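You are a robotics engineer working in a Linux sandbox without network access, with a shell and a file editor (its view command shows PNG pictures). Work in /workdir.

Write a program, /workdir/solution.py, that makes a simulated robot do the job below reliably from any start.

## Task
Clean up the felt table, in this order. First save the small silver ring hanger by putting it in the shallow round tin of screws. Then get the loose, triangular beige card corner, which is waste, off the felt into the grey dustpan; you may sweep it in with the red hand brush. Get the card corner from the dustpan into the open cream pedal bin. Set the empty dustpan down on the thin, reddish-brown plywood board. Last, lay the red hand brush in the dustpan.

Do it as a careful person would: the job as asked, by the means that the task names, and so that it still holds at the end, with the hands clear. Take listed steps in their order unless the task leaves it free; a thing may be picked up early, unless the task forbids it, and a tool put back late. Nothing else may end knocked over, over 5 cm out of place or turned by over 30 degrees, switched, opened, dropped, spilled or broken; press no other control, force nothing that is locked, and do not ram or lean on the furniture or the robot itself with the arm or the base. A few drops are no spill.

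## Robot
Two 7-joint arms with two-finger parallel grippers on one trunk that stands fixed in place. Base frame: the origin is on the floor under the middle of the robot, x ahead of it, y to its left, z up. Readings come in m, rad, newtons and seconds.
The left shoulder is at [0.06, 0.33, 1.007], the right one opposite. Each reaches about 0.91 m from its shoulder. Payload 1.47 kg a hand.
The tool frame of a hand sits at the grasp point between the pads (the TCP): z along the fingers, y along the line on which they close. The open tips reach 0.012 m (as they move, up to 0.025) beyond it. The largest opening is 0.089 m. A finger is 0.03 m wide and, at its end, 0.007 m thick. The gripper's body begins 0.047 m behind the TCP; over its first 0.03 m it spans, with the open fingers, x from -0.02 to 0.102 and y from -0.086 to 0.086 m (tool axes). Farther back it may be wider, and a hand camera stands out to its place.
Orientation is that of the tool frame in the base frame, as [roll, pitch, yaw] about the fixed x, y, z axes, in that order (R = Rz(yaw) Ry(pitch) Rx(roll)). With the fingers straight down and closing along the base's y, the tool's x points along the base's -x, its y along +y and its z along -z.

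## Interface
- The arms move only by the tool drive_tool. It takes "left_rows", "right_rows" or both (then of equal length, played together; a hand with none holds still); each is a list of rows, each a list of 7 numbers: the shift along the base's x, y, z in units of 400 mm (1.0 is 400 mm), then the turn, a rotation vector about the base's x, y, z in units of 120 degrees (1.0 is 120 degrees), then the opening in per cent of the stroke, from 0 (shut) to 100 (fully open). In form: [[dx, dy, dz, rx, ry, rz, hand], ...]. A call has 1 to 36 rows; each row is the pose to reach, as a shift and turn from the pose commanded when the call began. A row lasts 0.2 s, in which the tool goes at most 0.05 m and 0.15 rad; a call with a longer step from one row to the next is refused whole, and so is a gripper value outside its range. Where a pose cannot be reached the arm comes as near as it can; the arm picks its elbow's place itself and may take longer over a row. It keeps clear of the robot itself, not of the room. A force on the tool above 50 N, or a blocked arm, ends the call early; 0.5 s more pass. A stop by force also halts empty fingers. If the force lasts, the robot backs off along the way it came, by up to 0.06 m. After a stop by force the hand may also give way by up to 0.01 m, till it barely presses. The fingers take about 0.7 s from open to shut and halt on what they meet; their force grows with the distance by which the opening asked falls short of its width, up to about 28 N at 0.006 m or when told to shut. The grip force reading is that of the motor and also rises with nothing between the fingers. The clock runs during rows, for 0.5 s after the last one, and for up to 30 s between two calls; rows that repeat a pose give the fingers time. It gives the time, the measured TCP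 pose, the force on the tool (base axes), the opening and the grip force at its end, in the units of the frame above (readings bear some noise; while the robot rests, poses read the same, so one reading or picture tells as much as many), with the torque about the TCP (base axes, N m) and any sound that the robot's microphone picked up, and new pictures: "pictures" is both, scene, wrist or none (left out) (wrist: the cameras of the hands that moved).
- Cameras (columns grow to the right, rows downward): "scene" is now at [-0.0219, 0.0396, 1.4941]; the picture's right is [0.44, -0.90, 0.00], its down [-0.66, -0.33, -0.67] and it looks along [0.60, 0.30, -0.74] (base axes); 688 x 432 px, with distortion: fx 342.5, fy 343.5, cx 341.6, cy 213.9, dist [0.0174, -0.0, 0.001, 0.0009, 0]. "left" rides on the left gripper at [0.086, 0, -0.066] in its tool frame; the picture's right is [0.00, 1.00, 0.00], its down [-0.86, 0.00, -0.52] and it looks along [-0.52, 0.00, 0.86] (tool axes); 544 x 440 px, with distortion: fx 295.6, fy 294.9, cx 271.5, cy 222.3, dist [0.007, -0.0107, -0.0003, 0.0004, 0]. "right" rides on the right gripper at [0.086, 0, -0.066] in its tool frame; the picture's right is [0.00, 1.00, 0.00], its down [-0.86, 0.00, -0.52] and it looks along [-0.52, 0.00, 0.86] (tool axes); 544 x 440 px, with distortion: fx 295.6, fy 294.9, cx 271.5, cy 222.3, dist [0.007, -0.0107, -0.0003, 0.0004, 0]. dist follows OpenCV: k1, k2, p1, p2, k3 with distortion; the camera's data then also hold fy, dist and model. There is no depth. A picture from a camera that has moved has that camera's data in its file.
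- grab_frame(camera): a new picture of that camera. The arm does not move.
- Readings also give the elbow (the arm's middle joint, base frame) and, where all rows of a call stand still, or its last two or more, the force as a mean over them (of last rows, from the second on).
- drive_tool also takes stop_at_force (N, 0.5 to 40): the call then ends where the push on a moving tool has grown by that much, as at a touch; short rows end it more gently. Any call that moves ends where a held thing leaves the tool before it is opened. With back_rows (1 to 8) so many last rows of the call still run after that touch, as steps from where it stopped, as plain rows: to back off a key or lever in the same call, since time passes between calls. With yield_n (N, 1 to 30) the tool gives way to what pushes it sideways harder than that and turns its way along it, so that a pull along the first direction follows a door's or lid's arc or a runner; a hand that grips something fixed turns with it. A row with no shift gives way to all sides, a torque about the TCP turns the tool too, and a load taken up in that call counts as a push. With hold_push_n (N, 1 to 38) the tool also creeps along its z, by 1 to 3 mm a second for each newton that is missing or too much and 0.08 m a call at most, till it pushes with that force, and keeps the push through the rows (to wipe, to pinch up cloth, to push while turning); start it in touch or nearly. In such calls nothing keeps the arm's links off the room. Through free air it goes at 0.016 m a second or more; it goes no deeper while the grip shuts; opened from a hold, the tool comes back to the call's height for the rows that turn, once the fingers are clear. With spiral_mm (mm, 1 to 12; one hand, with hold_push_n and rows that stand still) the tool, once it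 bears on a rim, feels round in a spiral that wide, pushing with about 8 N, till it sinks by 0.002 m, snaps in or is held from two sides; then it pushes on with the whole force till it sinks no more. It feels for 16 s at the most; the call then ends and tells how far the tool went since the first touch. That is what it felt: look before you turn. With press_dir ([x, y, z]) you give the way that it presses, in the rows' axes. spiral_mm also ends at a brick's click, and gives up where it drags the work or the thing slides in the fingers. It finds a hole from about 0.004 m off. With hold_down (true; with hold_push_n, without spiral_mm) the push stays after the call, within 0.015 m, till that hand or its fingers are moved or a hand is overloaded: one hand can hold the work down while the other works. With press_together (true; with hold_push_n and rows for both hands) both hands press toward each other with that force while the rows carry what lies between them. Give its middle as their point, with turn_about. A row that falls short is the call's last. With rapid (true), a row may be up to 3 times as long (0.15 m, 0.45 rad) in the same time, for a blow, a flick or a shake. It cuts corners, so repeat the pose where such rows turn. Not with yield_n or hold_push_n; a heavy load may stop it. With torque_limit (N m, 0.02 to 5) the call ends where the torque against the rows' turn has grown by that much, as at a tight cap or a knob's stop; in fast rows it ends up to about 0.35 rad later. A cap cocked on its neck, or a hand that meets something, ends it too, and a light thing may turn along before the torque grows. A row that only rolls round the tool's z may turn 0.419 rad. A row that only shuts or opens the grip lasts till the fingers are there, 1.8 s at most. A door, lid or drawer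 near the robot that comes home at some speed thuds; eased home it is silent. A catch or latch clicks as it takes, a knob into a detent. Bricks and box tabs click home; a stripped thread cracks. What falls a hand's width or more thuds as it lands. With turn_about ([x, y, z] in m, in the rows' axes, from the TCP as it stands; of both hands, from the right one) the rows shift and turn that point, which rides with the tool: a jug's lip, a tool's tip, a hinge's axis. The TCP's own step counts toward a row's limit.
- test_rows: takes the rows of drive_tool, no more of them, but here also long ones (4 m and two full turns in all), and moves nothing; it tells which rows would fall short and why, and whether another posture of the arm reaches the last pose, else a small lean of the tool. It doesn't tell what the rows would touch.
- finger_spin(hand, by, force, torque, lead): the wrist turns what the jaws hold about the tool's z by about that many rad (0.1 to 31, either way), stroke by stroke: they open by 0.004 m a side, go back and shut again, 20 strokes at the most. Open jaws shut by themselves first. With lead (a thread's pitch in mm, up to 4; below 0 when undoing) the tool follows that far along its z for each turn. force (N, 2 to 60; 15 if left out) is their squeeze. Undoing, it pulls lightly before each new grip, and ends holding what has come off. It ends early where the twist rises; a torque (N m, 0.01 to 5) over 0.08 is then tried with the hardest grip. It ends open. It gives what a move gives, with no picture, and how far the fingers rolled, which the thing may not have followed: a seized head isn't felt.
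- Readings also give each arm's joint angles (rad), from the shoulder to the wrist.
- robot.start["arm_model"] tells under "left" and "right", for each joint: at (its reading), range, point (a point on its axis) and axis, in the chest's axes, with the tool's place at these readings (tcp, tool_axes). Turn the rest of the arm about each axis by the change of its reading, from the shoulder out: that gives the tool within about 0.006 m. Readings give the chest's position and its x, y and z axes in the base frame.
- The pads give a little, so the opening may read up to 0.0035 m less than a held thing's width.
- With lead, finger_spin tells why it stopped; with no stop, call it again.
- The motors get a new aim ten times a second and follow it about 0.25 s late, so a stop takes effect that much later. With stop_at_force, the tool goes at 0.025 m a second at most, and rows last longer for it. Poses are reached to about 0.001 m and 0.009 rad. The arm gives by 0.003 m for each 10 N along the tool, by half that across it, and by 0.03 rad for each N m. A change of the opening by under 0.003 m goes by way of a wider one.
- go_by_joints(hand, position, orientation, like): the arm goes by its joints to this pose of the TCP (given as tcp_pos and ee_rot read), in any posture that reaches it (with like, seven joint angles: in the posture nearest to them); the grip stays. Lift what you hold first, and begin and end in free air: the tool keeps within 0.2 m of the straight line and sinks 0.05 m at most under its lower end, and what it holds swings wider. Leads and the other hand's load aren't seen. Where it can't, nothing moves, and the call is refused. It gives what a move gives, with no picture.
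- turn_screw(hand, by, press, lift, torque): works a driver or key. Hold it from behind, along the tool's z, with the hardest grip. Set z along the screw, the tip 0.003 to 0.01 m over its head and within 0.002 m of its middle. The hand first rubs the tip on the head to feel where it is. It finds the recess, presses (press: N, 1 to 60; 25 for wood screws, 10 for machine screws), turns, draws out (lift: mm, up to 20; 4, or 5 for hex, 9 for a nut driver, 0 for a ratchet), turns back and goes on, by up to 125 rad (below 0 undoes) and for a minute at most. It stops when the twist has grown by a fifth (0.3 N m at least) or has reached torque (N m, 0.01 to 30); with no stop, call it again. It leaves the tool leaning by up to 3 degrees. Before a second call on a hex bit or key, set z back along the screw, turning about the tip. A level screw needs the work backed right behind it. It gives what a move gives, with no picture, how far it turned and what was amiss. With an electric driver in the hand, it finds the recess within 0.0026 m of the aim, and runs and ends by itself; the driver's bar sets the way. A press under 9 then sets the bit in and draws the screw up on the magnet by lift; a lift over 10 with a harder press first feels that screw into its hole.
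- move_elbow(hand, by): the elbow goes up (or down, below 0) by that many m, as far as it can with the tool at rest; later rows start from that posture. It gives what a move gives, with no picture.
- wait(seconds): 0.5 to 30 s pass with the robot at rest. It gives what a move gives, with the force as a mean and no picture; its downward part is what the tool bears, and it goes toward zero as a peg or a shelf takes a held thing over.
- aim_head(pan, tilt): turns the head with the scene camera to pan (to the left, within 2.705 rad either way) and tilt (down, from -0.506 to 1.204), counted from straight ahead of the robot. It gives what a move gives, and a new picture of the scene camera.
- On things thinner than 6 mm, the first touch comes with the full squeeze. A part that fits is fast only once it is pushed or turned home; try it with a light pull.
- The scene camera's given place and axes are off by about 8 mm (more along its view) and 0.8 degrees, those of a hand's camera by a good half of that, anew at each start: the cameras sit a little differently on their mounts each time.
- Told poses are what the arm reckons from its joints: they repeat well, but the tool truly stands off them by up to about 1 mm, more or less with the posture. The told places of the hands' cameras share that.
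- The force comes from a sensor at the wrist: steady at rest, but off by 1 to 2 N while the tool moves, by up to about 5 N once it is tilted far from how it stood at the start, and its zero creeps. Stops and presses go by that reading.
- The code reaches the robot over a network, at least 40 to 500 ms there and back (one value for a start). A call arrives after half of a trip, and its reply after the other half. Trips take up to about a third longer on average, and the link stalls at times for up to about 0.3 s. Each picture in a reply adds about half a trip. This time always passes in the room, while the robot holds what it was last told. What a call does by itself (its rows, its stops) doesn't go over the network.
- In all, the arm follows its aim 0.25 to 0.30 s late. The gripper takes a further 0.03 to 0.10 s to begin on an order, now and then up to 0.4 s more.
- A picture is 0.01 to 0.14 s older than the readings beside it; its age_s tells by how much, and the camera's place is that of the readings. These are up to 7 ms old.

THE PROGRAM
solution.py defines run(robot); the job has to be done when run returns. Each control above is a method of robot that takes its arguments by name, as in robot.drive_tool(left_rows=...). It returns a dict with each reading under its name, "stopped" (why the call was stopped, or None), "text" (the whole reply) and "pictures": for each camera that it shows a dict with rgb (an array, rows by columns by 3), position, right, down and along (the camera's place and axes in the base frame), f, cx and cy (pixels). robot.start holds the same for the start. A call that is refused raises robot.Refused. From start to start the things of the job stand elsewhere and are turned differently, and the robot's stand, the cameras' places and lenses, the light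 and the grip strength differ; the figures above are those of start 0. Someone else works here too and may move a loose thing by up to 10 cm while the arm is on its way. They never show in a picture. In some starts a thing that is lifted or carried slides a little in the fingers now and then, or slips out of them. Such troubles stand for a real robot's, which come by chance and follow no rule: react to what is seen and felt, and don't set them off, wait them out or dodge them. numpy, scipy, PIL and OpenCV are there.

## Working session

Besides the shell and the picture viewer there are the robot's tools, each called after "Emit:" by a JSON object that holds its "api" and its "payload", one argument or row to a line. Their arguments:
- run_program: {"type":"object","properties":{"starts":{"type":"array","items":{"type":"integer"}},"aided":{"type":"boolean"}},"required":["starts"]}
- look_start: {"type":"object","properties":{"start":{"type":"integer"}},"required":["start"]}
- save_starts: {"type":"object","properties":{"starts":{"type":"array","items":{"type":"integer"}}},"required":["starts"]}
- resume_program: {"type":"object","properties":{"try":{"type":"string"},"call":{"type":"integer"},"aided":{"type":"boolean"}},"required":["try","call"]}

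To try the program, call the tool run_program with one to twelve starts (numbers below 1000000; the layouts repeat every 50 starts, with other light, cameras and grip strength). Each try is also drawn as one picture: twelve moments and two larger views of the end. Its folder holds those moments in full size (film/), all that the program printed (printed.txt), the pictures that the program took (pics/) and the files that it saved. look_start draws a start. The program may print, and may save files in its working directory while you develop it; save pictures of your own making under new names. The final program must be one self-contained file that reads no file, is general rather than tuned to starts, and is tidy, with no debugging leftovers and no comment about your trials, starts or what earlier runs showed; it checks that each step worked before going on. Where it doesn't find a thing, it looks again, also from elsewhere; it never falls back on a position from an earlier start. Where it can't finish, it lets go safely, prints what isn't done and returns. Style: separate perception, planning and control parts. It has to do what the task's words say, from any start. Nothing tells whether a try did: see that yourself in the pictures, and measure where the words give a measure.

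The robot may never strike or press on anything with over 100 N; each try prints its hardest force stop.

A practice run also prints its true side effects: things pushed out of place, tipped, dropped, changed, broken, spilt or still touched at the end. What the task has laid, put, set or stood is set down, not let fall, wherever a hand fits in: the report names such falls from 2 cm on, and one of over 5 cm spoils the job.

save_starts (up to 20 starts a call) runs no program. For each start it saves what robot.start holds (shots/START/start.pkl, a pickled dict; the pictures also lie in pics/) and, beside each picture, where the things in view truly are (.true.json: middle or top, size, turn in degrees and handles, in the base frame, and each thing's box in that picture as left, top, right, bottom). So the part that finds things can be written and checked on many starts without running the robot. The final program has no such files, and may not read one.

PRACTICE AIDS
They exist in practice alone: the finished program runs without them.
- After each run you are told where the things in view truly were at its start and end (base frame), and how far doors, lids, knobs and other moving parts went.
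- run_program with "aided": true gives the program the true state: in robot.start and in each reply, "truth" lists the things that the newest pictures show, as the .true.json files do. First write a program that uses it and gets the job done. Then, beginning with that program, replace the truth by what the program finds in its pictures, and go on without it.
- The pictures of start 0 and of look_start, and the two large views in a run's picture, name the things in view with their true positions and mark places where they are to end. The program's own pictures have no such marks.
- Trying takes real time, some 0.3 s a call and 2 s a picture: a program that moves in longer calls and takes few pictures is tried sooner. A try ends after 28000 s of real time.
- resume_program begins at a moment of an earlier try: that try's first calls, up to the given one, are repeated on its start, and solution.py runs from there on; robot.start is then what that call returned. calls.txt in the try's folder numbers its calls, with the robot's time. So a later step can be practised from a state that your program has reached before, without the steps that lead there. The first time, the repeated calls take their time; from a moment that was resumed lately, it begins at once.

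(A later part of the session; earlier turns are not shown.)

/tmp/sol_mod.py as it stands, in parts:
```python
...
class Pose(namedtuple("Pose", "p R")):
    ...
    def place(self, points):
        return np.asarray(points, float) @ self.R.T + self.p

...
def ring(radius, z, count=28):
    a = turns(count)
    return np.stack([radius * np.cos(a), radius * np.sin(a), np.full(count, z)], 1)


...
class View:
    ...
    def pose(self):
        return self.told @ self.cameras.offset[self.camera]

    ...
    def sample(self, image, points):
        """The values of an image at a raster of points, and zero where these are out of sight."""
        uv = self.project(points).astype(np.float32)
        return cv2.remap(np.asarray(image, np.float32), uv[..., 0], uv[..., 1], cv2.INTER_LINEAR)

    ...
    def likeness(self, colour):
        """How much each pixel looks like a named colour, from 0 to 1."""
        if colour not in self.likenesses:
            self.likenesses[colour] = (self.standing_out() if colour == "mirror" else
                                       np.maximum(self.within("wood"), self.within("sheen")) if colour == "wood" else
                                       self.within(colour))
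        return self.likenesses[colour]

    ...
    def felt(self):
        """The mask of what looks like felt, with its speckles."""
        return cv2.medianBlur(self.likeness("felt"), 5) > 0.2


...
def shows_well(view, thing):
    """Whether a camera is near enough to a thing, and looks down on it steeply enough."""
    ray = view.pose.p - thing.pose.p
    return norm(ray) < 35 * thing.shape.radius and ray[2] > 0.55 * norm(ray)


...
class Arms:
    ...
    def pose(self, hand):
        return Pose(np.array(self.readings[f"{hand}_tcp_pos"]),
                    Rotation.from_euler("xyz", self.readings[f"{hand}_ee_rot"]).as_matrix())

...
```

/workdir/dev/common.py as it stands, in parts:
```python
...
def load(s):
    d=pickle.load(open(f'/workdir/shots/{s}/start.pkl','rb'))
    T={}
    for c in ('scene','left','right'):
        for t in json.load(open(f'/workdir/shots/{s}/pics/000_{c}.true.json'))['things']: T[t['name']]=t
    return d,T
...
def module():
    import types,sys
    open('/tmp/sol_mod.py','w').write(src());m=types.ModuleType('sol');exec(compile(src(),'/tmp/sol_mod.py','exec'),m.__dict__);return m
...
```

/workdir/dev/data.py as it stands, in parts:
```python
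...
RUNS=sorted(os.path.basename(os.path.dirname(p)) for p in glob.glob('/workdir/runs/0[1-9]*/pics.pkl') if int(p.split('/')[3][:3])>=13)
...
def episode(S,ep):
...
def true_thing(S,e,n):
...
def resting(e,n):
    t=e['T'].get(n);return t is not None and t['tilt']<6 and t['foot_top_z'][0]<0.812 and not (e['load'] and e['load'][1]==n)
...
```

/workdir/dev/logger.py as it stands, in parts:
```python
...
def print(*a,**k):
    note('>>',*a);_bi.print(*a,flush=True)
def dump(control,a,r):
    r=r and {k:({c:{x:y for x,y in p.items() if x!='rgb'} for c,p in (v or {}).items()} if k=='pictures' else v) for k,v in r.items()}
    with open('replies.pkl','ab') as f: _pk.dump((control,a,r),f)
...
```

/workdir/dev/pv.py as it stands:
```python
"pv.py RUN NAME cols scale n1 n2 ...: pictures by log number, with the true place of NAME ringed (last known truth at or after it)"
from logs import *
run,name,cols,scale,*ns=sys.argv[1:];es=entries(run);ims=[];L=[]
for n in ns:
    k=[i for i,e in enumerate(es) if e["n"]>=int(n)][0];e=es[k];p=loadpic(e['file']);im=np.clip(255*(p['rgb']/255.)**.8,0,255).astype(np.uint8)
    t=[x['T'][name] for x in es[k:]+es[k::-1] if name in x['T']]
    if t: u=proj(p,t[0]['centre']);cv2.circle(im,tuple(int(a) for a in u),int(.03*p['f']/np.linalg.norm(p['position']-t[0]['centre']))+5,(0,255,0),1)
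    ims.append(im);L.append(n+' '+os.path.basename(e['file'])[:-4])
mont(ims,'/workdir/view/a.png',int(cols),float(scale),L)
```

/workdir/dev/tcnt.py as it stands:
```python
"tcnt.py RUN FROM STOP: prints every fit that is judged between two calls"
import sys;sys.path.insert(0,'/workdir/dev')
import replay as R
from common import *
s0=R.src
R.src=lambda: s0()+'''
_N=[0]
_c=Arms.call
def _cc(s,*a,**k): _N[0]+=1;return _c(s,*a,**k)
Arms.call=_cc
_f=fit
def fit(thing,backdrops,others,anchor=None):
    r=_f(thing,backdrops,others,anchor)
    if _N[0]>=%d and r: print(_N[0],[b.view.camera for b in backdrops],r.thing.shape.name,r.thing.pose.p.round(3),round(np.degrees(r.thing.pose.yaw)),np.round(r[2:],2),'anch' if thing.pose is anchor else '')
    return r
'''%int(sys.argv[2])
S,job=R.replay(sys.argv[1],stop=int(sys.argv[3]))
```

Emit:
{"api": "run_program", "payload": {
  "starts": [285,264,201,202,203,204,205,206,207,210,211,212],
  "aided": true
}}

```text
start 285: the program ran to its end; ended at 276 s after 134 calls; force stops 0; side effects: none; picture: runs/042_start285/film.png
truly, at the start (base frame, m): picture hanger middle [0.489, 0.38, 0.807], turned 0.0 degrees; screw tin middle [0.562, 0.139, 0.807], turned 17.0 degrees; card corner middle [0.434, -0.118, 0.813], turned -95.0 degrees; dustpan middle [0.37, 0.288, 0.832], turned -90.0 degrees; pedal bin middle [0.387, 0.656, 0.972], turned 31.0 degrees; plywood backing board middle [0.872, 0.393, 0.802], turned -2.0 degrees; hand brush middle [0.87, 0.688, 0.839], turned -68.0 degrees
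truly, at the end (base frame, m): picture hanger middle [0.563, 0.143, 0.811], turned -31.0 degrees; screw tin middle [0.562, 0.139, 0.807], turned 17.0 degrees; dustpan middle [0.872, 0.391, 0.836], turned 179.0 degrees; pedal bin middle [0.387, 0.656, 0.972], turned 31.0 degrees; plywood backing board middle [0.872, 0.393, 0.802], turned -2.0 degrees; hand brush middle [0.759, 0.385, 0.829], turned 47.0 degrees; pedal bin lid middle [0.311, 0.783, 1.274], turned to 94.0 degrees (shut 0.0, open 94.0)
truly, parts that move: pedal turns from 0 (shut) to 6 (open) degrees: -0 at the start, -0 to -0 on the way, -0 at the end; stapler base turns from 170 (shut) to 0 (open) degrees: 0.2 at the start, 0.2 to 0.2 on the way, 0.2 at the end; stapler handle turns from 0 (shut) to 8 (open) degrees: -0 at the start, -0 to -0 on the way, -0 at the end; pedal bin lid turns from 0 (shut) to 94 (open) degrees: 94 at the start, 94 to 94 on the way, 94 at the end
relay brush direct 4.5 None 0s
The table is cleaned up.

start 264: the program ran to its end; ended at 278 s after 160 calls; force stops 0; side effects: none; picture: runs/042_start264/film.png
truly, at the start (base frame, m): picture hanger middle [0.489, 0.48, 0.807], turned 0.0 degrees; screw tin middle [0.442, 0.097, 0.807], turned -27.0 degrees; card corner middle [0.401, -0.086, 0.813], turned -57.0 degrees; dustpan middle [0.37, 0.388, 0.832], turned -90.0 degrees; pedal bin middle [0.335, 0.726, 0.972], turned -172.0 degrees; plywood backing board middle [0.773, 0.507, 0.802], turned -106.0 degrees; hand brush middle [0.82, 0.846, 0.839], turned -155.0 degrees; pedal bin lid middle [0.356, 0.58, 1.274], turned to 94.0 degrees (shut 0.0, open 94.0)
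truly, at the end (base frame, m): picture hanger middle [0.446, 0.102, 0.811], turned -93.0 degrees; screw tin middle [0.442, 0.097, 0.807], turned -27.0 degrees; dustpan middle [0.777, 0.509, 0.836], turned 75.0 degrees; pedal bin middle [0.335, 0.726, 0.972], turned -172.0 degrees; plywood backing board middle [0.773, 0.507, 0.802], turned -106.0 degrees; hand brush middle [0.837, 0.529, 0.846], turned 165.0 degrees; pedal bin lid middle [0.356, 0.58, 1.274], turned to 94.0 degrees (shut 0.0, open 94.0)
truly, parts that move: pedal bin lid turns from 0 (shut) to 94 (open) degrees: 94 at the start, 94 to 94 on the way, 94 at the end; stapler handle turns from 0 (shut) to 8 (open) degrees: -0 at the start, -0 to -0 on the way, -0 at the end; stapler base turns from 170 (shut) to 0 (open) degrees: 0.2 at the start, 0.2 to 0.2 on the way, 0.2 at the end; pedal turns from 0 (shut) to 6 (open) degrees: -0 at the start, -0 to -0 on the way, -0 at the end
Trying again: the way down is not free.
The table is cleaned up.

start 201: the program ran to its end; ended at 341 s after 166 calls; force stops 0; side effects: none; picture: runs/042_start201/film.png
truly, at the start (base frame, m): picture hanger middle [0.489, 0.38, 0.807], turned 0.0 degrees; screw tin middle [0.467, 0.003, 0.807], turned -64.0 degrees; card corner middle [0.43, -0.116, 0.813], turned -42.0 degrees; dustpan middle [0.37, 0.288, 0.832], turned -90.0 degrees; pedal bin middle [0.332, 0.667, 0.972], turned -108.0 degrees; plywood backing board middle [0.7, 0.35, 0.802], turned -90.0 degrees; hand brush middle [0.822, 0.647, 0.839], turned -7.0 degrees
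truly, at the end (base frame, m): picture hanger middle [0.469, 0.004, 0.813], turned -34.0 degrees; screw tin middle [0.467, 0.003, 0.807], turned -64.0 degrees; dustpan middle [0.696, 0.344, 0.836], turned 90.0 degrees; pedal bin middle [0.332, 0.667, 0.972], turned -108.0 degrees; plywood backing board middle [0.7, 0.35, 0.802], turned -90.0 degrees; hand brush middle [0.681, 0.361, 0.846], turned 45.0 degrees; pedal bin lid middle [0.472, 0.62, 1.274], turned to 94.0 degrees (shut 0.0, open 94.0)
truly, parts that move: stapler base turns from 170 (shut) to 0 (open) degrees: 0.2 at the start, 0.2 to 0.2 on the way, 0.2 at the end; pedal bin lid turns from 0 (shut) to 94 (open) degrees: 94 at the start, 94 to 94 on the way, 94 at the end; pedal turns from 0 (shut) to 6 (open) degrees: -0 at the start, -0 to -0 on the way, -0 at the end; stapler handle turns from 0 (shut) to 8 (open) degrees: -0 at the start, -0 to -0 on the way, -0 at the end
Trying again: the dustpan slipped out of the fingers.
The table is cleaned up.

start 202: the program ran to its end; ended at 249 s after 130 calls; force stops 0; side effects: none; picture: runs/042_start202/film.png
truly, at the start (base frame, m): picture hanger middle [0.489, 0.28, 0.807], turned 0.0 degrees; screw tin middle [0.471, -0.146, 0.807], turned 110.0 degrees; card corner middle [0.402, -0.036, 0.813], turned -11.0 degrees; dustpan middle [0.37, 0.187, 0.832], turned -90.0 degrees; pedal bin middle [0.34, 0.51, 0.972], turned 0.0 degrees; plywood backing board middle [0.744, 0.359, 0.802], turned 106.0 degrees; hand brush middle [0.807, 0.664, 0.839], turned -167.0 degrees
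truly, at the end (base frame, m): picture hanger middle [0.472, -0.145, 0.813], turned -55.0 degrees; screw tin middle [0.471, -0.146, 0.807], turned 110.0 degrees; dustpan middle [0.746, 0.357, 0.836], turned 106.0 degrees; pedal bin middle [0.34, 0.51, 0.972], turned 0.0 degrees; plywood backing board middle [0.744, 0.359, 0.802], turned 106.0 degrees; hand brush middle [0.772, 0.4, 0.846], turned 166.0 degrees; pedal bin lid middle [0.34, 0.658, 1.274], turned to 94.0 degrees (shut 0.0, open 94.0)
truly, parts that move: pedal turns from 0 (shut) to 6 (open) degrees: -0 at the start, -0 to -0 on the way, -0 at the end; stapler base turns from 170 (shut) to 0 (open) degrees: 0.1 at the start, 0.1 to 0.1 on the way, 0.1 at the end; stapler handle turns from 0 (shut) to 8 (open) degrees: -0 at the start, -0 to -0 on the way, -0 at the end; pedal bin lid turns from 0 (shut) to 94 (open) degrees: 94 at the start, 94 to 94 on the way, 94 at the end
The table is cleaned up.

start 203: the program ran to its end; ended at 304 s after 156 calls; force stops 0; side effects: none; picture: runs/042_start203/film.png
truly, at the start (base frame, m): picture hanger middle [0.489, 0.38, 0.807], turned 0.0 degrees; screw tin middle [0.533, 0.0, 0.807], turned 172.0 degrees; card corner middle [0.412, 0.019, 0.813], turned 85.0 degrees; dustpan middle [0.37, 0.288, 0.832], turned -90.0 degrees; pedal bin middle [0.325, 0.646, 0.972], turned -97.0 degrees; plywood backing board middle [0.857, 0.391, 0.802], turned 0.0 degrees; hand brush middle [0.901, 0.652, 0.839], turned -162.0 degrees
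truly, at the end (base frame, m): picture hanger middle [0.538, 0.002, 0.812], turned -67.0 degrees; screw tin middle [0.533, 0.0, 0.807], turned 172.0 degrees; dustpan middle [0.855, 0.39, 0.836], turned -180.0 degrees; pedal bin middle [0.325, 0.646, 0.972], turned -97.0 degrees; plywood backing board middle [0.857, 0.391, 0.802], turned 0.0 degrees; hand brush middle [0.841, 0.372, 0.846], turned 136.0 degrees; pedal bin lid middle [0.472, 0.627, 1.274], turned to 94.0 degrees (shut 0.0, open 94.0); pedal middle [0.176, 0.665, 0.839], turned to -0.0 degrees (shut 0.0, open 6.0)
truly, parts that move: stapler base turns from 170 (shut) to 0 (open) degrees: 0.2 at the start, 0.2 to 0.2 on the way, 0.2 at the end; pedal bin lid turns from 0 (shut) to 94 (open) degrees: 94 at the start, 94 to 94 on the way, 94 at the end; pedal turns from 0 (shut) to 6 (open) degrees: -0 at the start, -0 to -0 on the way, -0 at the end; stapler handle turns from 0 (shut) to 8 (open) degrees: -0 at the start, -0 to -0 on the way, -0 at the end
The table is cleaned up.

start 204: the program ran to its end; ended at 313 s after 140 calls; force stops 0; side effects: none; picture: runs/042_start204/film.png
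truly, at the start (base frame, m): picture hanger middle [0.489, 0.28, 0.807], turned 0.0 degrees; screw tin middle [0.564, -0.029, 0.807], turned -84.0 degrees; card corner middle [0.364, -0.362, 0.813], turned -99.0 degrees; dustpan middle [0.37, 0.188, 0.832], turned -90.0 degrees; pedal bin middle [0.35, 0.583, 0.972], turned -102.0 degrees; plywood backing board middle [0.775, 0.266, 0.802], turned -6.0 degrees; hand brush middle [0.69, 0.554, 0.839], turned -10.0 degrees; pedal bin lid middle [0.495, 0.554, 1.274], turned to 94.0 degrees (shut 0.0, open 94.0)
truly, at the end (base frame, m): picture hanger middle [0.572, -0.028, 0.813], turned -28.0 degrees; screw tin middle [0.564, -0.029, 0.807], turned -84.0 degrees; card corner middle [0.364, -0.362, 0.813], turned -99.0 degrees; dustpan middle [0.37, 0.188, 0.832], turned -90.0 degrees; pedal bin middle [0.35, 0.583, 0.972], turned -102.0 degrees; plywood backing board middle [0.775, 0.266, 0.802], turned -6.0 degrees; pedal middle [0.203, 0.613, 0.839], turned to -0.0 degrees (shut 0.0, open 6.0)
truly, parts that move: pedal bin lid turns from 0 (shut) to 94 (open) degrees: 94 at the start, 94 to 94 on the way, 94 at the end; pedal turns from 0 (shut) to 6 (open) degrees: -0 at the start, -0 to -0 on the way, -0 at the end; stapler base turns from 170 (shut) to 0 (open) degrees: 0.2 at the start, 0.2 to 0.2 on the way, 0.2 at the end; stapler handle turns from 0 (shut) to 8 (open) degrees: -0 at the start, -0 to -0 on the way, -0 at the end
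Trying again: the card is not where it was.
Stopping: the card is not to be found.
Not done: get the card corner into the dustpan.
Not done: get the card corner from the dustpan into the bin.
Not done: set the dustpan down on the board.
Not done: lay the brush in the dustpan.

start 205: the program ran to its end; ended at 293 s after 155 calls; force stops 0; side effects: none; picture: runs/042_start205/film.png
truly, at the start (base frame, m): picture hanger middle [0.489, 0.28, 0.807], turned 0.0 degrees; screw tin middle [0.557, -0.078, 0.807], turned -140.0 degrees; card corner middle [0.268, -0.184, 0.813], turned -147.0 degrees; dustpan middle [0.37, 0.188, 0.832], turned -90.0 degrees; pedal bin middle [0.323, 0.579, 0.973], turned -172.0 degrees; plywood backing board middle [0.7, 0.25, 0.802], turned -90.0 degrees; hand brush middle [0.58, 0.583, 0.839], turned 117.0 degrees; pedal bin lid middle [0.343, 0.43, 1.274], turned to 94.0 degrees (shut 0.0, open 94.0)
truly, at the end (base frame, m): picture hanger middle [0.564, -0.083, 0.813], turned -58.0 degrees; screw tin middle [0.557, -0.078, 0.807], turned -140.0 degrees; dustpan middle [0.696, 0.248, 0.836], turned 89.0 degrees; pedal bin middle [0.323, 0.579, 0.973], turned -172.0 degrees; plywood backing board middle [0.7, 0.25, 0.802], turned -90.0 degrees; hand brush middle [0.683, 0.267, 0.846], turned 45.0 degrees; pedal bin lid middle [0.343, 0.43, 1.274], turned to 94.0 degrees (shut 0.0, open 94.0)
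truly, parts that move: pedal bin lid turns from 0 (shut) to 94 (open) degrees: 94 at the start, 94 to 94 on the way, 94 at the end; stapler base turns from 170 (shut) to 0 (open) degrees: 0.2 at the start, 0.2 to 0.2 on the way, 0.2 at the end; stapler handle turns from 0 (shut) to 8 (open) degrees: -0 at the start, -0 to -0 on the way, -0 at the end; pedal turns from 0 (shut) to 6 (open) degrees: -0 at the start, -0 to -0 on the way, -0 at the end
Trying again: the way down is not free.
The table is cleaned up.

start 206: the program ran to its end; ended at 321 s after 154 calls; force stops 0; side effects: none; picture: runs/042_start206/film.png
truly, at the start (base frame, m): picture hanger middle [0.489, 0.28, 0.807], turned 0.0 degrees; screw tin middle [0.472, -0.054, 0.807], turned -36.0 degrees; card corner middle [0.351, -0.064, 0.813], turned 1.0 degrees; dustpan middle [0.37, 0.188, 0.832], turned -90.0 degrees; pedal bin middle [0.312, 0.54, 0.972], turned -114.0 degrees; plywood backing board middle [0.7, 0.25, 0.802], turned -90.0 degrees; hand brush middle [0.602, 0.584, 0.839], turned -57.0 degrees; pedal bin lid middle [0.447, 0.48, 1.274], turned to 94.0 degrees (shut 0.0, open 94.0)
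truly, at the end (base frame, m): picture hanger middle [0.477, -0.053, 0.811], turned -109.0 degrees; screw tin middle [0.472, -0.054, 0.807], turned -36.0 degrees; dustpan middle [0.698, 0.252, 0.836], turned 91.0 degrees; pedal bin middle [0.312, 0.54, 0.972], turned -114.0 degrees; plywood backing board middle [0.7, 0.25, 0.802], turned -90.0 degrees; hand brush middle [0.719, 0.271, 0.846], turned 137.0 degrees; pedal bin lid middle [0.447, 0.48, 1.274], turned to 94.0 degrees (shut 0.0, open 94.0); pedal middle [0.175, 0.601, 0.839], turned to -0.0 degrees (shut 0.0, open 6.0)
truly, parts that move: pedal bin lid turns from 0 (shut) to 94 (open) degrees: 94 at the start, 94 to 94 on the way, 94 at the end; pedal turns from 0 (shut) to 6 (open) degrees: -0 at the start, -0 to -0 on the way, -0 at the end; stapler handle turns from 0 (shut) to 8 (open) degrees: -0 at the start, -0 to -0 on the way, -0 at the end; stapler base turns from 170 (shut) to 0 (open) degrees: 0.2 at the start, 0.2 to 0.2 on the way, 0.2 at the end
The table is cleaned up.

start 207: the program ran to its end; ended at 273 s after 160 calls; force stops 0; side effects: none; picture: runs/042_start207/film.png
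truly, at the start (base frame, m): picture hanger middle [0.489, 0.33, 0.807], turned 0.0 degrees; screw tin middle [0.543, -0.078, 0.807], turned -164.0 degrees; card corner middle [0.328, -0.113, 0.813], turned 40.0 degrees; dustpan middle [0.37, 0.238, 0.832], turned -90.0 degrees; pedal bin middle [0.351, 0.614, 0.972], turned 168.0 degrees; plywood backing board middle [0.733, 0.279, 0.802], turned -174.0 degrees; hand brush middle [0.688, 0.638, 0.839], turned -42.0 degrees; pedal bin lid middle [0.32, 0.469, 1.274], turned to 94.0 degrees (shut 0.0, open 94.0)
truly, at the end (base frame, m): picture hanger middle [0.547, -0.081, 0.813], turned -72.0 degrees; screw tin middle [0.543, -0.078, 0.807], turned -164.0 degrees; dustpan middle [0.728, 0.28, 0.836], turned -173.0 degrees; pedal bin middle [0.351, 0.614, 0.972], turned 168.0 degrees; plywood backing board middle [0.733, 0.279, 0.802], turned -174.0 degrees; hand brush middle [0.709, 0.261, 0.846], turned 142.0 degrees; pedal bin lid middle [0.32, 0.469, 1.274], turned to 94.0 degrees (shut 0.0, open 94.0)
truly, parts that move: pedal bin lid turns from 0 (shut) to 94 (open) degrees: 94 at the start, 94 to 94 on the way, 94 at the end; stapler base turns from 170 (shut) to 0 (open) degrees: 0.2 at the start, 0.2 to 0.2 on the way, 0.2 at the end; stapler handle turns from 0 (shut) to 8 (open) degrees: -0 at the start, -0 to -0 on the way, -0 at the end; pedal turns from 0 (shut) to 6 (open) degrees: -0 at the start, -0 to -0 on the way, -0 at the end
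The table is cleaned up.

start 210: the program ran to its end; ended at 310 s after 191 calls; force stops 0; side effects: none; picture: runs/042_start210/film.png
truly, at the start (base frame, m): picture hanger middle [0.489, 0.28, 0.807], turned 0.0 degrees; screw tin middle [0.443, -0.178, 0.807], turned 177.0 degrees; card corner middle [0.229, -0.114, 0.813], turned 127.0 degrees; dustpan middle [0.37, 0.188, 0.832], turned -90.0 degrees; pedal bin middle [0.336, 0.566, 0.972], turned 161.0 degrees; plywood backing board middle [0.7, 0.25, 0.802], turned -90.0 degrees; hand brush middle [0.887, 0.589, 0.839], turned -111.0 degrees; pedal bin lid middle [0.288, 0.426, 1.274], turned to 94.0 degrees (shut 0.0, open 94.0)
truly, at the end (base frame, m): picture hanger middle [0.446, -0.184, 0.813], turned -88.0 degrees; screw tin middle [0.443, -0.178, 0.807], turned 177.0 degrees; dustpan middle [0.699, 0.251, 0.836], turned 92.0 degrees; pedal bin middle [0.336, 0.566, 0.972], turned 161.0 degrees; plywood backing board middle [0.703, 0.25, 0.802], turned -90.0 degrees; hand brush middle [0.712, 0.271, 0.846], turned 136.0 degrees; pedal bin lid middle [0.288, 0.426, 1.274], turned to 94.0 degrees (shut 0.0, open 94.0)
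truly, parts that move: pedal bin lid turns from 0 (shut) to 94 (open) degrees: 94 at the start, 94 to 94 on the way, 94 at the end; stapler base turns from 170 (shut) to 0 (open) degrees: 0.2 at the start, 0.2 to 0.2 on the way, 0.2 at the end; stapler handle turns from 0 (shut) to 8 (open) degrees: -0 at the start, -0 to -0 on the way, -0 at the end; pedal turns from 0 (shut) to 6 (open) degrees: -0 at the start, -0 to -0 on the way, -0 at the end
Trying again: the dustpan slipped out of the fingers.
Trying again: the dustpan slipped out of the fingers.
The table is cleaned up.

start 211: the program ran to its end; ended at 235 s after 126 calls; force stops 0; side effects: none; picture: runs/042_start211/film.png
truly, at the start (base frame, m): picture hanger middle [0.489, 0.33, 0.807], turned 0.0 degrees; screw tin middle [0.536, -0.042, 0.807], turned -56.0 degrees; card corner middle [0.304, -0.009, 0.813], turned 136.0 degrees; dustpan middle [0.37, 0.238, 0.832], turned -90.0 degrees; pedal bin middle [0.364, 0.638, 0.972], turned -9.0 degrees; plywood backing board middle [0.7, 0.3, 0.802], turned -90.0 degrees; hand brush middle [0.781, 0.62, 0.839], turned -34.0 degrees
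truly, at the end (base frame, m): screw tin middle [0.536, -0.042, 0.807], turned -56.0 degrees; dustpan middle [0.698, 0.298, 0.836], turned 90.0 degrees; pedal bin middle [0.364, 0.638, 0.972], turned -9.0 degrees; plywood backing board middle [0.7, 0.3, 0.802], turned -90.0 degrees; hand brush middle [0.682, 0.347, 0.847], turned 45.0 degrees; pedal bin lid middle [0.387, 0.784, 1.274], turned to 94.0 degrees (shut 0.0, open 94.0); pedal middle [0.341, 0.49, 0.839], turned to -0.0 degrees (shut 0.0, open 6.0)
truly, parts that move: pedal turns from 0 (shut) to 6 (open) degrees: -0 at the start, -0 to -0 on the way, -0 at the end; stapler base turns from 170 (shut) to 0 (open) degrees: 0.2 at the start, 0.2 to 0.2 on the way, 0.2 at the end; stapler handle turns from 0 (shut) to 8 (open) degrees: -0 at the start, -0 to -0 on the way, -0 at the end; pedal bin lid turns from 0 (shut) to 94 (open) degrees: 94 at the start, 94 to 94 on the way, 94 at the end
The table is cleaned up.

start 212: the program ran to its end; ended at 273 s after 147 calls; force stops 0; side effects: none; picture: runs/042_start212/film.png
truly, at the start (base frame, m): picture hanger middle [0.489, 0.33, 0.807], turned 0.0 degrees; screw tin middle [0.549, -0.031, 0.807], turned -49.0 degrees; card corner middle [0.367, -0.136, 0.813], turned 28.0 degrees; dustpan middle [0.37, 0.238, 0.832], turned -90.0 degrees; pedal bin middle [0.321, 0.584, 0.972], turned -73.0 degrees; plywood backing board middle [0.7, 0.3, 0.802], turned -90.0 degrees; hand brush middle [0.719, 0.613, 0.839], turned 2.0 degrees
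truly, at the end (base frame, m): screw tin middle [0.549, -0.031, 0.807], turned -49.0 degrees; dustpan middle [0.697, 0.299, 0.836], turned 91.0 degrees; pedal bin middle [0.321, 0.584, 0.972], turned -73.0 degrees; plywood backing board middle [0.7, 0.3, 0.802], turned -90.0 degrees; hand brush middle [0.681, 0.316, 0.846], turned 46.0 degrees; pedal bin lid middle [0.462, 0.628, 1.274], turned to 94.0 degrees (shut 0.0, open 94.0); pedal middle [0.178, 0.539, 0.839], turned to -0.0 degrees (shut 0.0, open 6.0)
truly, parts that move: pedal turns from 0 (shut) to 6 (open) degrees: -0 at the start, -0 to -0 on the way, -0 at the end; pedal bin lid turns from 0 (shut) to 94 (open) degrees: 94 at the start, 94 to 94 on the way, 94 at the end; stapler base turns from 170 (shut) to 0 (open) degrees: 0.2 at the start, 0.2 to 0.2 on the way, 0.2 at the end; stapler handle turns from 0 (shut) to 8 (open) degrees: -0 at the start, -0 to -0 on the way, -0 at the end
The table is cleaned up.
```

```bash
cd /workdir; python dev/verdict.py 042; grep -v "go_by\|route" runs/042_start204/log.txt | cut -c1-200 | head -120
```

```text
042_start201 hang(-0 2 z13 y30 t19) card(-18 9 z37 y75 t0) dust(6 -4 z36 y-180 t0) brus(17 15 z46 y-45 t1)
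042_start202 hang(1 -1 z13 y-165 t21) card(-27 19 z37 y70 t0) dust(-2 -1 z36 y0 t0) brus(34 -37 z46 y60 t0)
042_start203 hang(-5 -3 z12 y121 t15) card(-6 -76 z37 y-153 t0) dust(-2 -1 z36 y-180 t0) brus(14 18 z46 y-44 t0)
042_start204 hang(-0 8 z13 y56 t50) card(921 210 z13 y3 t0) dust(-395 -120 z32 y-84 t0) brus(-366 320 z39 y80 t0)
042_start205 hang(-2 8 z13 y82 t50) card(-44 -1 z38 y26 t180) dust(2 -4 z36 y179 t0) brus(19 13 z46 y-44 t1)
042_start206 hang(3 4 z11 y-73 t2) card(3 -13 z37 y-94 t0) dust(-2 -2 z36 y-179 t0) brus(19 -21 z46 y46 t1)
042_start207 hang(-3 4 z13 y92 t50) card(36 -29 z51 y-47 t90) dust(5 -2 z36 y1 t0) brus(21 17 z46 y-45 t1)
042_start210 hang(-3 6 z13 y95 t50) card(0 -10 z37 y0 t0) dust(-1 -4 z36 y-178 t0) brus(20 -14 z46 y44 t0) board moved 3
042_start211 hang(8 2 z13 y-1 t50) card(11 -32 z37 y115 t0) dust(2 -2 z36 y-180 t0) brus(49 16 z47 y-45 t2)
042_start212 hang(-0 7 z13 y50 t50) card(-28 -75 z37 y-165 t0) dust(1 -3 z36 y-179 t0) brus(17 16 z46 y-45 t1)
042_start264 hang(1 6 z11 y-66 t2) card(-19 -29 z27 y126 t90) dust(-3 3 z36 y-179 t0) brus(35 -53 z46 y90 t0)
042_start285 hang(2 4 z11 y-48 t2) card(24 -36 z37 y-71 t0) dust(0 -2 z36 y-179 t0) brus(113 8 z29 y-132 t88)
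  1    2.4 aim_h 
  2    4.7 aim_h 
  3    7.1 aim_h 
  find bin 1/1
  find dustpan 2/0
  find board 3/0
  find card 2/0
  find tin 3/0
  find brush 5/-1
  find hanger 1/0
 11   33.3 aim_h 
  find bin 1/1
  find dustpan 1/0
  find board 2/0
  find card 2/0
  find tin 3/0
  find brush 5/-1
  find hanger 1/0
survey ['bin 1/1', 'dustpan 1/0', 'board 2/0', 'card 2/0', 'tin 3/0', 'brush 5/-1', 'hanger 1/0'] [Wall(normal=array([-0.009,  0.992, -0.13 ]), offset=np.float64(0.6368889112576777))] (array([1.   , 0
  transfer left c1.3 g0.0 x0.01 lean 0 roll 0 0.9s
===== take hanger None
 12   44.1 drive l p[ 0.408 -0.028  1.1  ] w0.0296 g0 F[-0.1  0.  -0.1] 
 16    0.0 grab_ left
  find hanger 0/0
 17   55.1 drive l p[0.495 0.284 0.866] w0.0296 g0 F[0.2 0.3 0. ] 
 18    0.0 grab_ left
  find hanger 1/0
 19   59.1 drive l p[0.494 0.284 0.826] w0.0296 g0 F[0.3 0.1 0. ] 
 20   60.8 drive l p[0.494 0.284 0.826] w0.0151 g7 F[ 0.2  0.2 -0.2]  [hanger (0.49, 0.284, 0.808, -2.0, 5) rel[-0.004 -0.     0.018]]
 21   63.0 drive l p[0.494 0.284 0.941] w0.0151 g6 F[ 0.   0.1 -0.1]  [hanger (0.49, 0.284, 0.923, -2.0, 5) rel[-0.004  0.     0.018]]
===== put hanger tin
 24    0.0 grab_ left
  find tin 2/0
 25   73.6 drive l p[ 0.57  -0.029  0.878] w0.0151 g7 F[0.4 0.1 0. ]  [hanger (0.567, -0.027, 0.86, -33.0, 5) rel[-0.003 -0.     0.018]]
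 26    0.0 grab_ left
  find tin 2/0
 27   77.1 drive l p[ 0.57  -0.028  0.839] w0.0151 g6 F[ 0.2 -0.2  0.1]  [hanger (0.567, -0.026, 0.821, -32.0, 5) rel[-0.004  0.     0.018]]
 28   79.0 drive l p[ 0.57  -0.028  0.839] w0.0296 g0 F[0.  0.1 0.1]  [hanger (0.572, -0.028, 0.813, -28.0, 50) rel[ 0.002 -0.001  0.026]]
 29   81.4 drive l p[ 0.57  -0.028  0.953] w0.0296 g0 F[ 0.2  0.4 -0.3] 
===== look hanger None
 30    0.0 grab_ left
  in tin 0.68
stowed hanger
  transfer right c0.7 g0.0 x0.00 lean 15 roll 0 1.3s
===== take card None
 40  104.8 drive r p[ 0.211 -0.566  1.25 ] w0.0641 g0 F[-0.1 -0.4  0.4] 
 43    0.0 grab_ right
  find card NO
 44  111.0 drive r p[ 0.357 -0.346  0.943] w0.0641 g0 F[ 0.  -0.1  0.8] 
>> Trying again: the card is not where it was.
===== look card None
 45    0.0 grab_ right
  find card NO
 46  114.8 aim_h 
  find card NO
  vantage [ 0.36 -0.36  0.8 ] 0.48 right 0.3s
 47  117.2 drive r p[ 0.357 -0.346  0.943] w0.0887 g0 F[ 0.2 -0.3  0.6] 
 50    0.0 grab_ right
  find card NO
===== look card None
 51    0.0 grab_ right
  find card NO
 52  126.9 aim_h 
  find card NO
  vantage [ 0.563 -0.023  0.8  ] 0.48 right 0.2s
 53  131.2 drive r p[ 0.386 -0.354  1.187] w0.0887 g0 F[-0.1 -0.1  0.7] 
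 57    0.0 grab_ right
  find card NO
  vantage [ 0.583 -0.003  0.8  ] 0.48 right 0.1s
 58  143.0 drive r p[0.512 0.015 1.183] w0.0887 g0 F[-0.9 -0.9 -0.2] 
 61    0.0 grab_ right
  find card NO
  vantage [0.57 0.02 0.8 ] 0.48 right 0.1s
 62  151.3 drive r p[0.5   0.023 1.178] w0.0887 g0 F[-0.9 -1.1 -0.1] 
 64    0.0 grab_ right
  find card NO
  vantage [0.26 0.22 0.8 ] 0.48 right 0.1s
 65  157.8 drive r p[0.487 0.046 1.178] w0.0887 g0 F[-0.8 -1.1 -0.4] 
  vantage [0.48 0.22 0.8 ] 0.48 right 0.1s
 69  163.6 drive r p[0.364 0.157 1.169] w0.0887 g0 F[-0.5 -0.5  0.2] 
 71    0.0 grab_ right
  find card NO
  vantage [ 0.887 -0.717  0.8  ] 0.48 right 0.2s
 72  170.0 drive r p[0.397 0.194 1.178] w0.0887 g0 F[-0.9 -0.8 -0.4] 
 76    0.0 grab_ right
  find card NO
  vantage [ 0.569 -1.046  0.8  ] 0.48 right 0.1s
 77  179.8 drive r p[ 0.697 -0.692  1.137] w0.0887 g0 F[-1.5 -1.4 -0.8] 
 81    0.0 grab_ right
  find card NO
  vantage [ 0.261 -1.177  0.8  ] 0.48 right 0.1s
 82  191.6 drive r p[ 0.417 -0.929  1.137] w0.0887 g0 F[-1.4 -1.6 -0.8] 
 85    0.0 grab_ right
  find card NO
  vantage [0.71  0.578 0.8  ] 0.48 left 0.1s
 93  215.5 drive l p[0.211 0.566 1.25 ] w0.0884 g0 F[0. 0. 0.] 
101    0.0 grab_ left
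  find card NO
  vantage [0.204 0.644 0.8  ] 0.48 left 0.1s
102  236.9 drive l p[0.685 0.387 1.136] w0.0884 g0 F[2.  0.2 1.6] 
112    0.0 grab_ left
  find card NO
  vantage [0.757 0.562 0.8  ] 0.48 left 0.3s
113  258.4 drive l p[0.141 0.653 1.182] w0.0884 g0 F[ 1.1 -0.4  0. ] 
121    0.0 grab_ left
  find card NO
  vantage [0.798 0.555 0.8  ] 0.48 left 0.1s
122  279.9 drive l p[0.64  0.409 1.137] w0.0884 g0 F[3.2 0.2 2.1] 
124    0.0 grab_ left
  find card NO
  vantage [0.7   0.588 0.8  ] 0.48 left 0.1s
125  286.2 drive l p[0.681 0.403 1.137] w0.0884 g0 F[2.7 0.2 1.8] 
128    0.0 grab_ left
  find card NO
  vantage [0.2   0.645 0.8  ] 0.48 left 0.1s
129  294.1 drive l p[0.675 0.398 1.137] w0.0884 g0 F[2.5 0.4 1.8] 
140    0.0 grab_ left
  find card NO
>> Stopping: the card is not to be found.
>> Not done: get the card corner into the dustpan.
```

```bash
cd /workdir/dev; python pv.py 042_start204 card 3 1 0 1 43 45 46 50; OMP_NUM_THREADS=1 timeout 300 python tcnt.py 042_start204 43 53 2>&1 | grep -i "card\|stopped" | cut -c1-150 | head -40
```

```text
43 ['right'] card [ 0.362 -0.363  0.8  ] 35 [0.56 1.   1.  ] 
43 ['right'] card [ 0.286 -0.502  0.8  ] -45 [0.66 0.13 1.  ] 
43 ['right'] card [ 0.363 -0.362  0.8  ] 34 [0.56 1.   1.  ] anch
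Trying again: the card is not where it was.
45 ['right'] card [ 0.286 -0.501  0.8  ] -45 [0.77 0.15 1.  ] 
45 ['right'] card [ 0.36  -0.364  0.8  ] 34 [0.29 0.98 1.  ] anch
46 ['right', 'scene'] card [ 0.286 -0.501  0.8  ] -45 [0.77 0.15 1.  ] 
46 ['right', 'scene'] card [ 0.36  -0.364  0.8  ] 34 [0.29 0.98 1.  ] anch
50 ['scene', 'right'] card [ 0.437 -0.505  0.8  ] 90 [0.95 0.09 1.  ] 
50 ['scene', 'right'] card [ 0.411 -0.489  0.8  ] -138 [0.88 0.14 1.  ] 
50 ['scene', 'right'] card [ 0.374 -0.361  0.8  ] 36 [0.35 0.82 1.  ] anch
50 ['scene', 'right'] card [ 0.424 -0.168  0.8  ] -88 [0. 0. 1.] 
50 ['scene', 'right'] card [ 0.411 -0.505  0.8  ] 96 [0.97 0.04 1.  ] 
51 ['right'] card [ 0.573 -0.725  0.8  ] 49 [0.95 0.   1.  ] 
51 ['right'] card [ 0.322 -0.63   0.8  ] -28 [0.94 0.   1.  ] 
51 ['right'] card [ 0.438 -0.506  0.8  ] 90 [0.96 0.09 1.  ] 
51 ['right'] card [ 0.556 -0.709  0.8  ] -160 [0.91 0.   1.  ] 
51 ['right'] card [ 0.375 -0.361  0.8  ] 36 [0.38 0.82 1.  ] anch
52 ['right', 'scene'] card [ 0.042 -1.169  0.8  ] -179 [1. 0. 1.] 
52 ['right', 'scene'] card [ 0.134 -1.158  0.8  ] 14 [1. 0. 1.] 
52 ['right', 'scene'] card [ 0.082 -1.161  0.8  ] 7 [1. 0. 1.] 
52 ['right', 'scene'] card [ 0.341 -1.213  0.8  ] 142 [0.89 0.   0.97] 
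52 ['right', 'scene'] card [ 0.375 -0.361  0.8  ] 36 [0.38 0.82 1.  ] anch
52 ['right', 'scene'] card [ 0.046 -1.2    0.8  ] -179 [1. 0. 1.] 
52 ['right', 'scene'] card [ 0.039 -1.181  0.8  ] -179 [1. 0. 1.] 
52 ['right', 'scene'] card [ 0.308 -1.202  0.8  ] 116 [0.91 0.   0.9 ] 
52 ['right', 'scene'] card [ 0.062 -1.168  0.8  ] -129 [1. 0. 1.] 
52 ['right', 'scene'] card [ 0.312 -1.223  0.8  ] 99 [0.91 0.   1.  ] 
52 ['right', 'scene'] card [ 0.064 -1.165  0.8  ] -129 [1. 0. 1.] 
stopped at (53, 'drive_tool')
```

View /workdir/view/a.png

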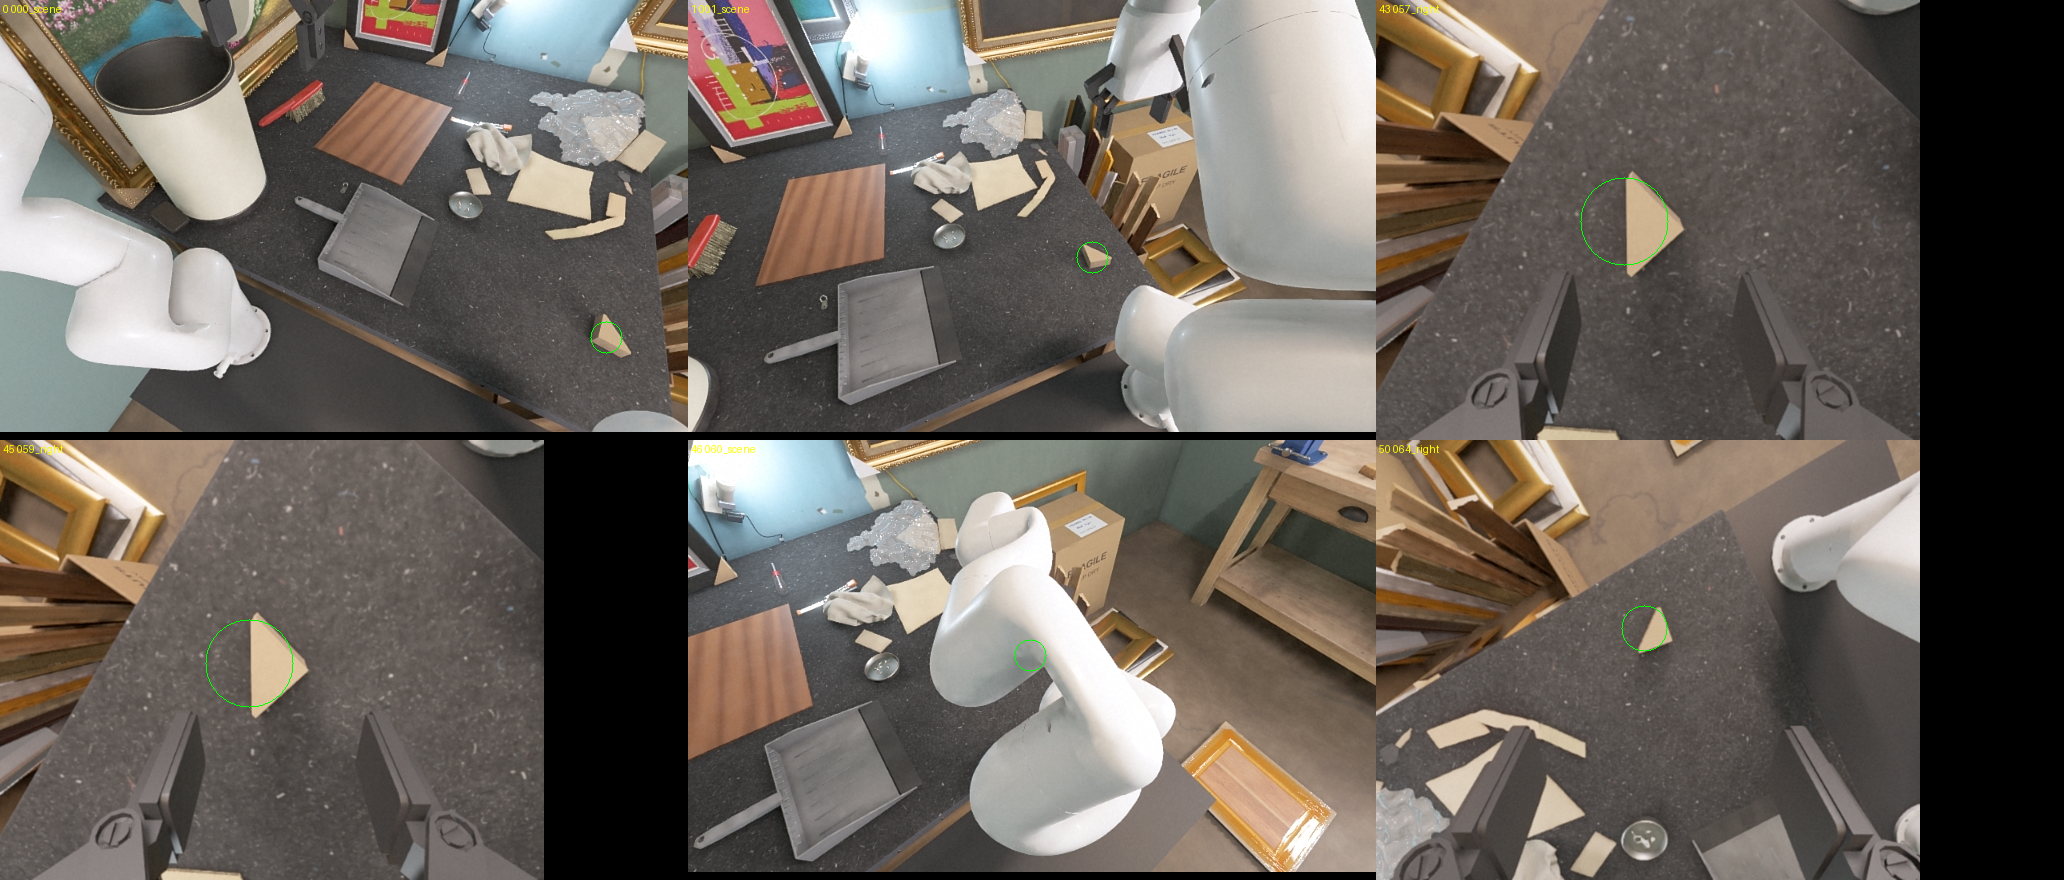

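```bash
cd /workdir/dev; cat > tcard.py <<'E'
from data import *
S=module();n='card';R=[]
eps=sys.argv[1:] or [r for r in RUNS if int(r[:3])>=26 and not 38<=int(r[:3])<=41]
for ep in eps:
    try: es=episode(S,ep)
    except Exception as x: print(ep,'skip',repr(x)[:50]);continue
    for e in es:
        v=e['view']
        if not resting(e,n) or n not in e.get('seen',{n}): continue
        t=true_thing(S,e,n);pts=t.pose.place([(x,y,.027) for x,y in ((0,.012),(.012,.01),(-.012,.01),(0,.022))])[None]
        if v.sample(v.free,pts).min()<1 or not S.shows_well(v,t): continue
        c=[float(np.median(v.sample(ch,pts))) for ch in v.colour];like=float(v.sample(v.likeness('card'),pts).mean())
        R.append((ep,e['tag'],v.camera,e['stage'][:2],*c,like))
        if len(eps)<3: print(e['tag'],np.round(c,2),round(like,2),np.round(v.cameras.felt.get(v.camera),2))
pickle.dump(R,open('/tmp/cardcol%d.pkl'%len(eps),'wb'))
E
OMP_NUM_THREADS=1 timeout 300 python tcard.py 042_start204 | head -30; OMP_NUM_THREADS=1 timeout 1500 python tcard.py > /tmp/tcard.out 2>&1 &
```

```text
42/204 000_s [1.06 0.13 0.23] 1.0 [4.05 0.05 0.02]
42/204 000_r [1.   0.1  0.22] 1.0 [4.07 0.09 0.06]
42/204 001_s [1.15 0.13 0.23] 1.0 [4.05 0.05 0.02]
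42/204 002_s [1.1  0.13 0.23] 1.0 [4.05 0.05 0.02]
42/204 057_r [0.91 0.08 0.21] 0.51 [4.07 0.09 0.06]
42/204 059_r [0.88 0.06 0.19] 0.26 [4.07 0.09 0.06]
42/204 064_r [0.92 0.06 0.19] 0.23 [4.07 0.09 0.06]
42/204 066_r [0.92 0.06 0.19] 0.29 [4.07 0.09 0.06]
42/204 073_r [0.97 0.07 0.19] 0.32 [4.07 0.09 0.06]
```

```bash
cd /workdir/dev; for i in $(seq 56); do pgrep -f tcard.py >/dev/null || break; sleep 10; done; cat /tmp/tcard.out | head; ls /tmp/cardcol*; python - <<'E'
import pickle,glob,numpy as np
f=sorted(glob.glob('/tmp/cardcol*.pkl'),key=lambda s:len(s))[-1];R=pickle.load(open(f,'rb'));A=np.array([r[4:] for r in R]);print(f,len(R))
A=np.column_stack([A,A[:,1]-A[:,2]])
print(np.percentile(A,[0,.5,2,10,50,90,98,99.5,100],axis=0).round(2))
for r in R:
    if r[-1]<.7: print(r[1],r[3],np.round(r[4:],2))
E
```

```text
/tmp/cardcol1.pkl
/tmp/cardcol115.pkl
/tmp/cardcol115.pkl 1286
[[ 0.16  0.03  0.19  0.   -0.17]
 [ 0.41  0.09  0.2   0.6  -0.13]
 [ 0.55  0.1   0.21  0.99 -0.13]
 [ 0.75  0.12  0.23  1.   -0.12]
 [ 0.95  0.14  0.24  1.   -0.1 ]
 [ 1.08  0.15  0.25  1.   -0.09]
 [ 1.18  0.16  0.26  1.   -0.08]
 [ 1.25  0.17  0.27  1.   -0.07]
 [ 1.34  0.19  0.28  1.   -0.06]]
26/59 038_r ('take', 'card') [0.89 0.03 0.2  0.  ]
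37/209 043_r ('look', 'hanger') [0.16 0.1  0.22 0.52]
42/204 057_r ('take', 'card') [0.91 0.08 0.21 0.51]
42/204 059_r ('look', 'card') [0.88 0.06 0.19 0.26]
42/204 064_r ('look', 'card') [0.92 0.06 0.19 0.23]
42/204 066_r ('look', 'card') [0.92 0.06 0.19 0.29]
42/204 073_r ('look', 'card') [0.97 0.07 0.19 0.32]
```

```bash
cd /workdir/dev; cat > tcard2.py <<'E'
from data import *
S=module();n='card'
for ep,tags in (('042_start204',('000_r','057_r','059_r','064_r')),('026_start59',('000_r','038_r'))):
    for e in episode(S,ep):
        if not e['tag'].endswith(tags): continue
        v=e['view'];t=true_thing(S,e,n)
        pts=t.pose.place([(x,y,.027) for x,y in ((0,.012),(.012,.01),(-.012,.01),(0,.022))])[None];rg=t.pose.place(S.ring(.06,0,40)+(0,.012,0))[None]
        raw=[np.median(v.sample(v.rgb[...,k],pts)) for k in range(3)];rawf=[np.median(v.sample(v.rgb[...,k],rg)) for k in range(3)]
        print(e['tag'],'card',np.round([np.median(v.sample(ch,pts)) for ch in v.colour],2),np.round(raw),'felt',np.round([np.median(v.sample(ch,rg)) for ch in v.colour],2),np.round(rawf))
E
OMP_NUM_THREADS=1 timeout 300 python tcard2.py
```

```text
42/204 000_r card [1.   0.1  0.22] [191. 157. 118.] felt [0.1  0.01 0.  ] [65. 59. 55.]
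42/204 057_r card [0.91 0.08 0.21] [198. 166. 126.] felt [0.02 0.   0.  ] [69. 63. 58.]
42/204 059_r card [0.88 0.06 0.19] [217. 185. 144.] felt [0.01 0.   0.  ] [79. 71. 67.]
42/204 064_r card [0.92 0.06 0.19] [200. 172. 134.] felt [0.07 0.01 0.01] [75. 68. 64.]
26/59 000_r card [0. 0. 0.] [0. 0. 0.] felt [0. 0. 0.] [0. 0. 0.]
26/59 038_r card [0.89 0.03 0.2 ] [255. 239. 190.] felt [0.06 0.01 0.  ] [101.  97.  94.]
```

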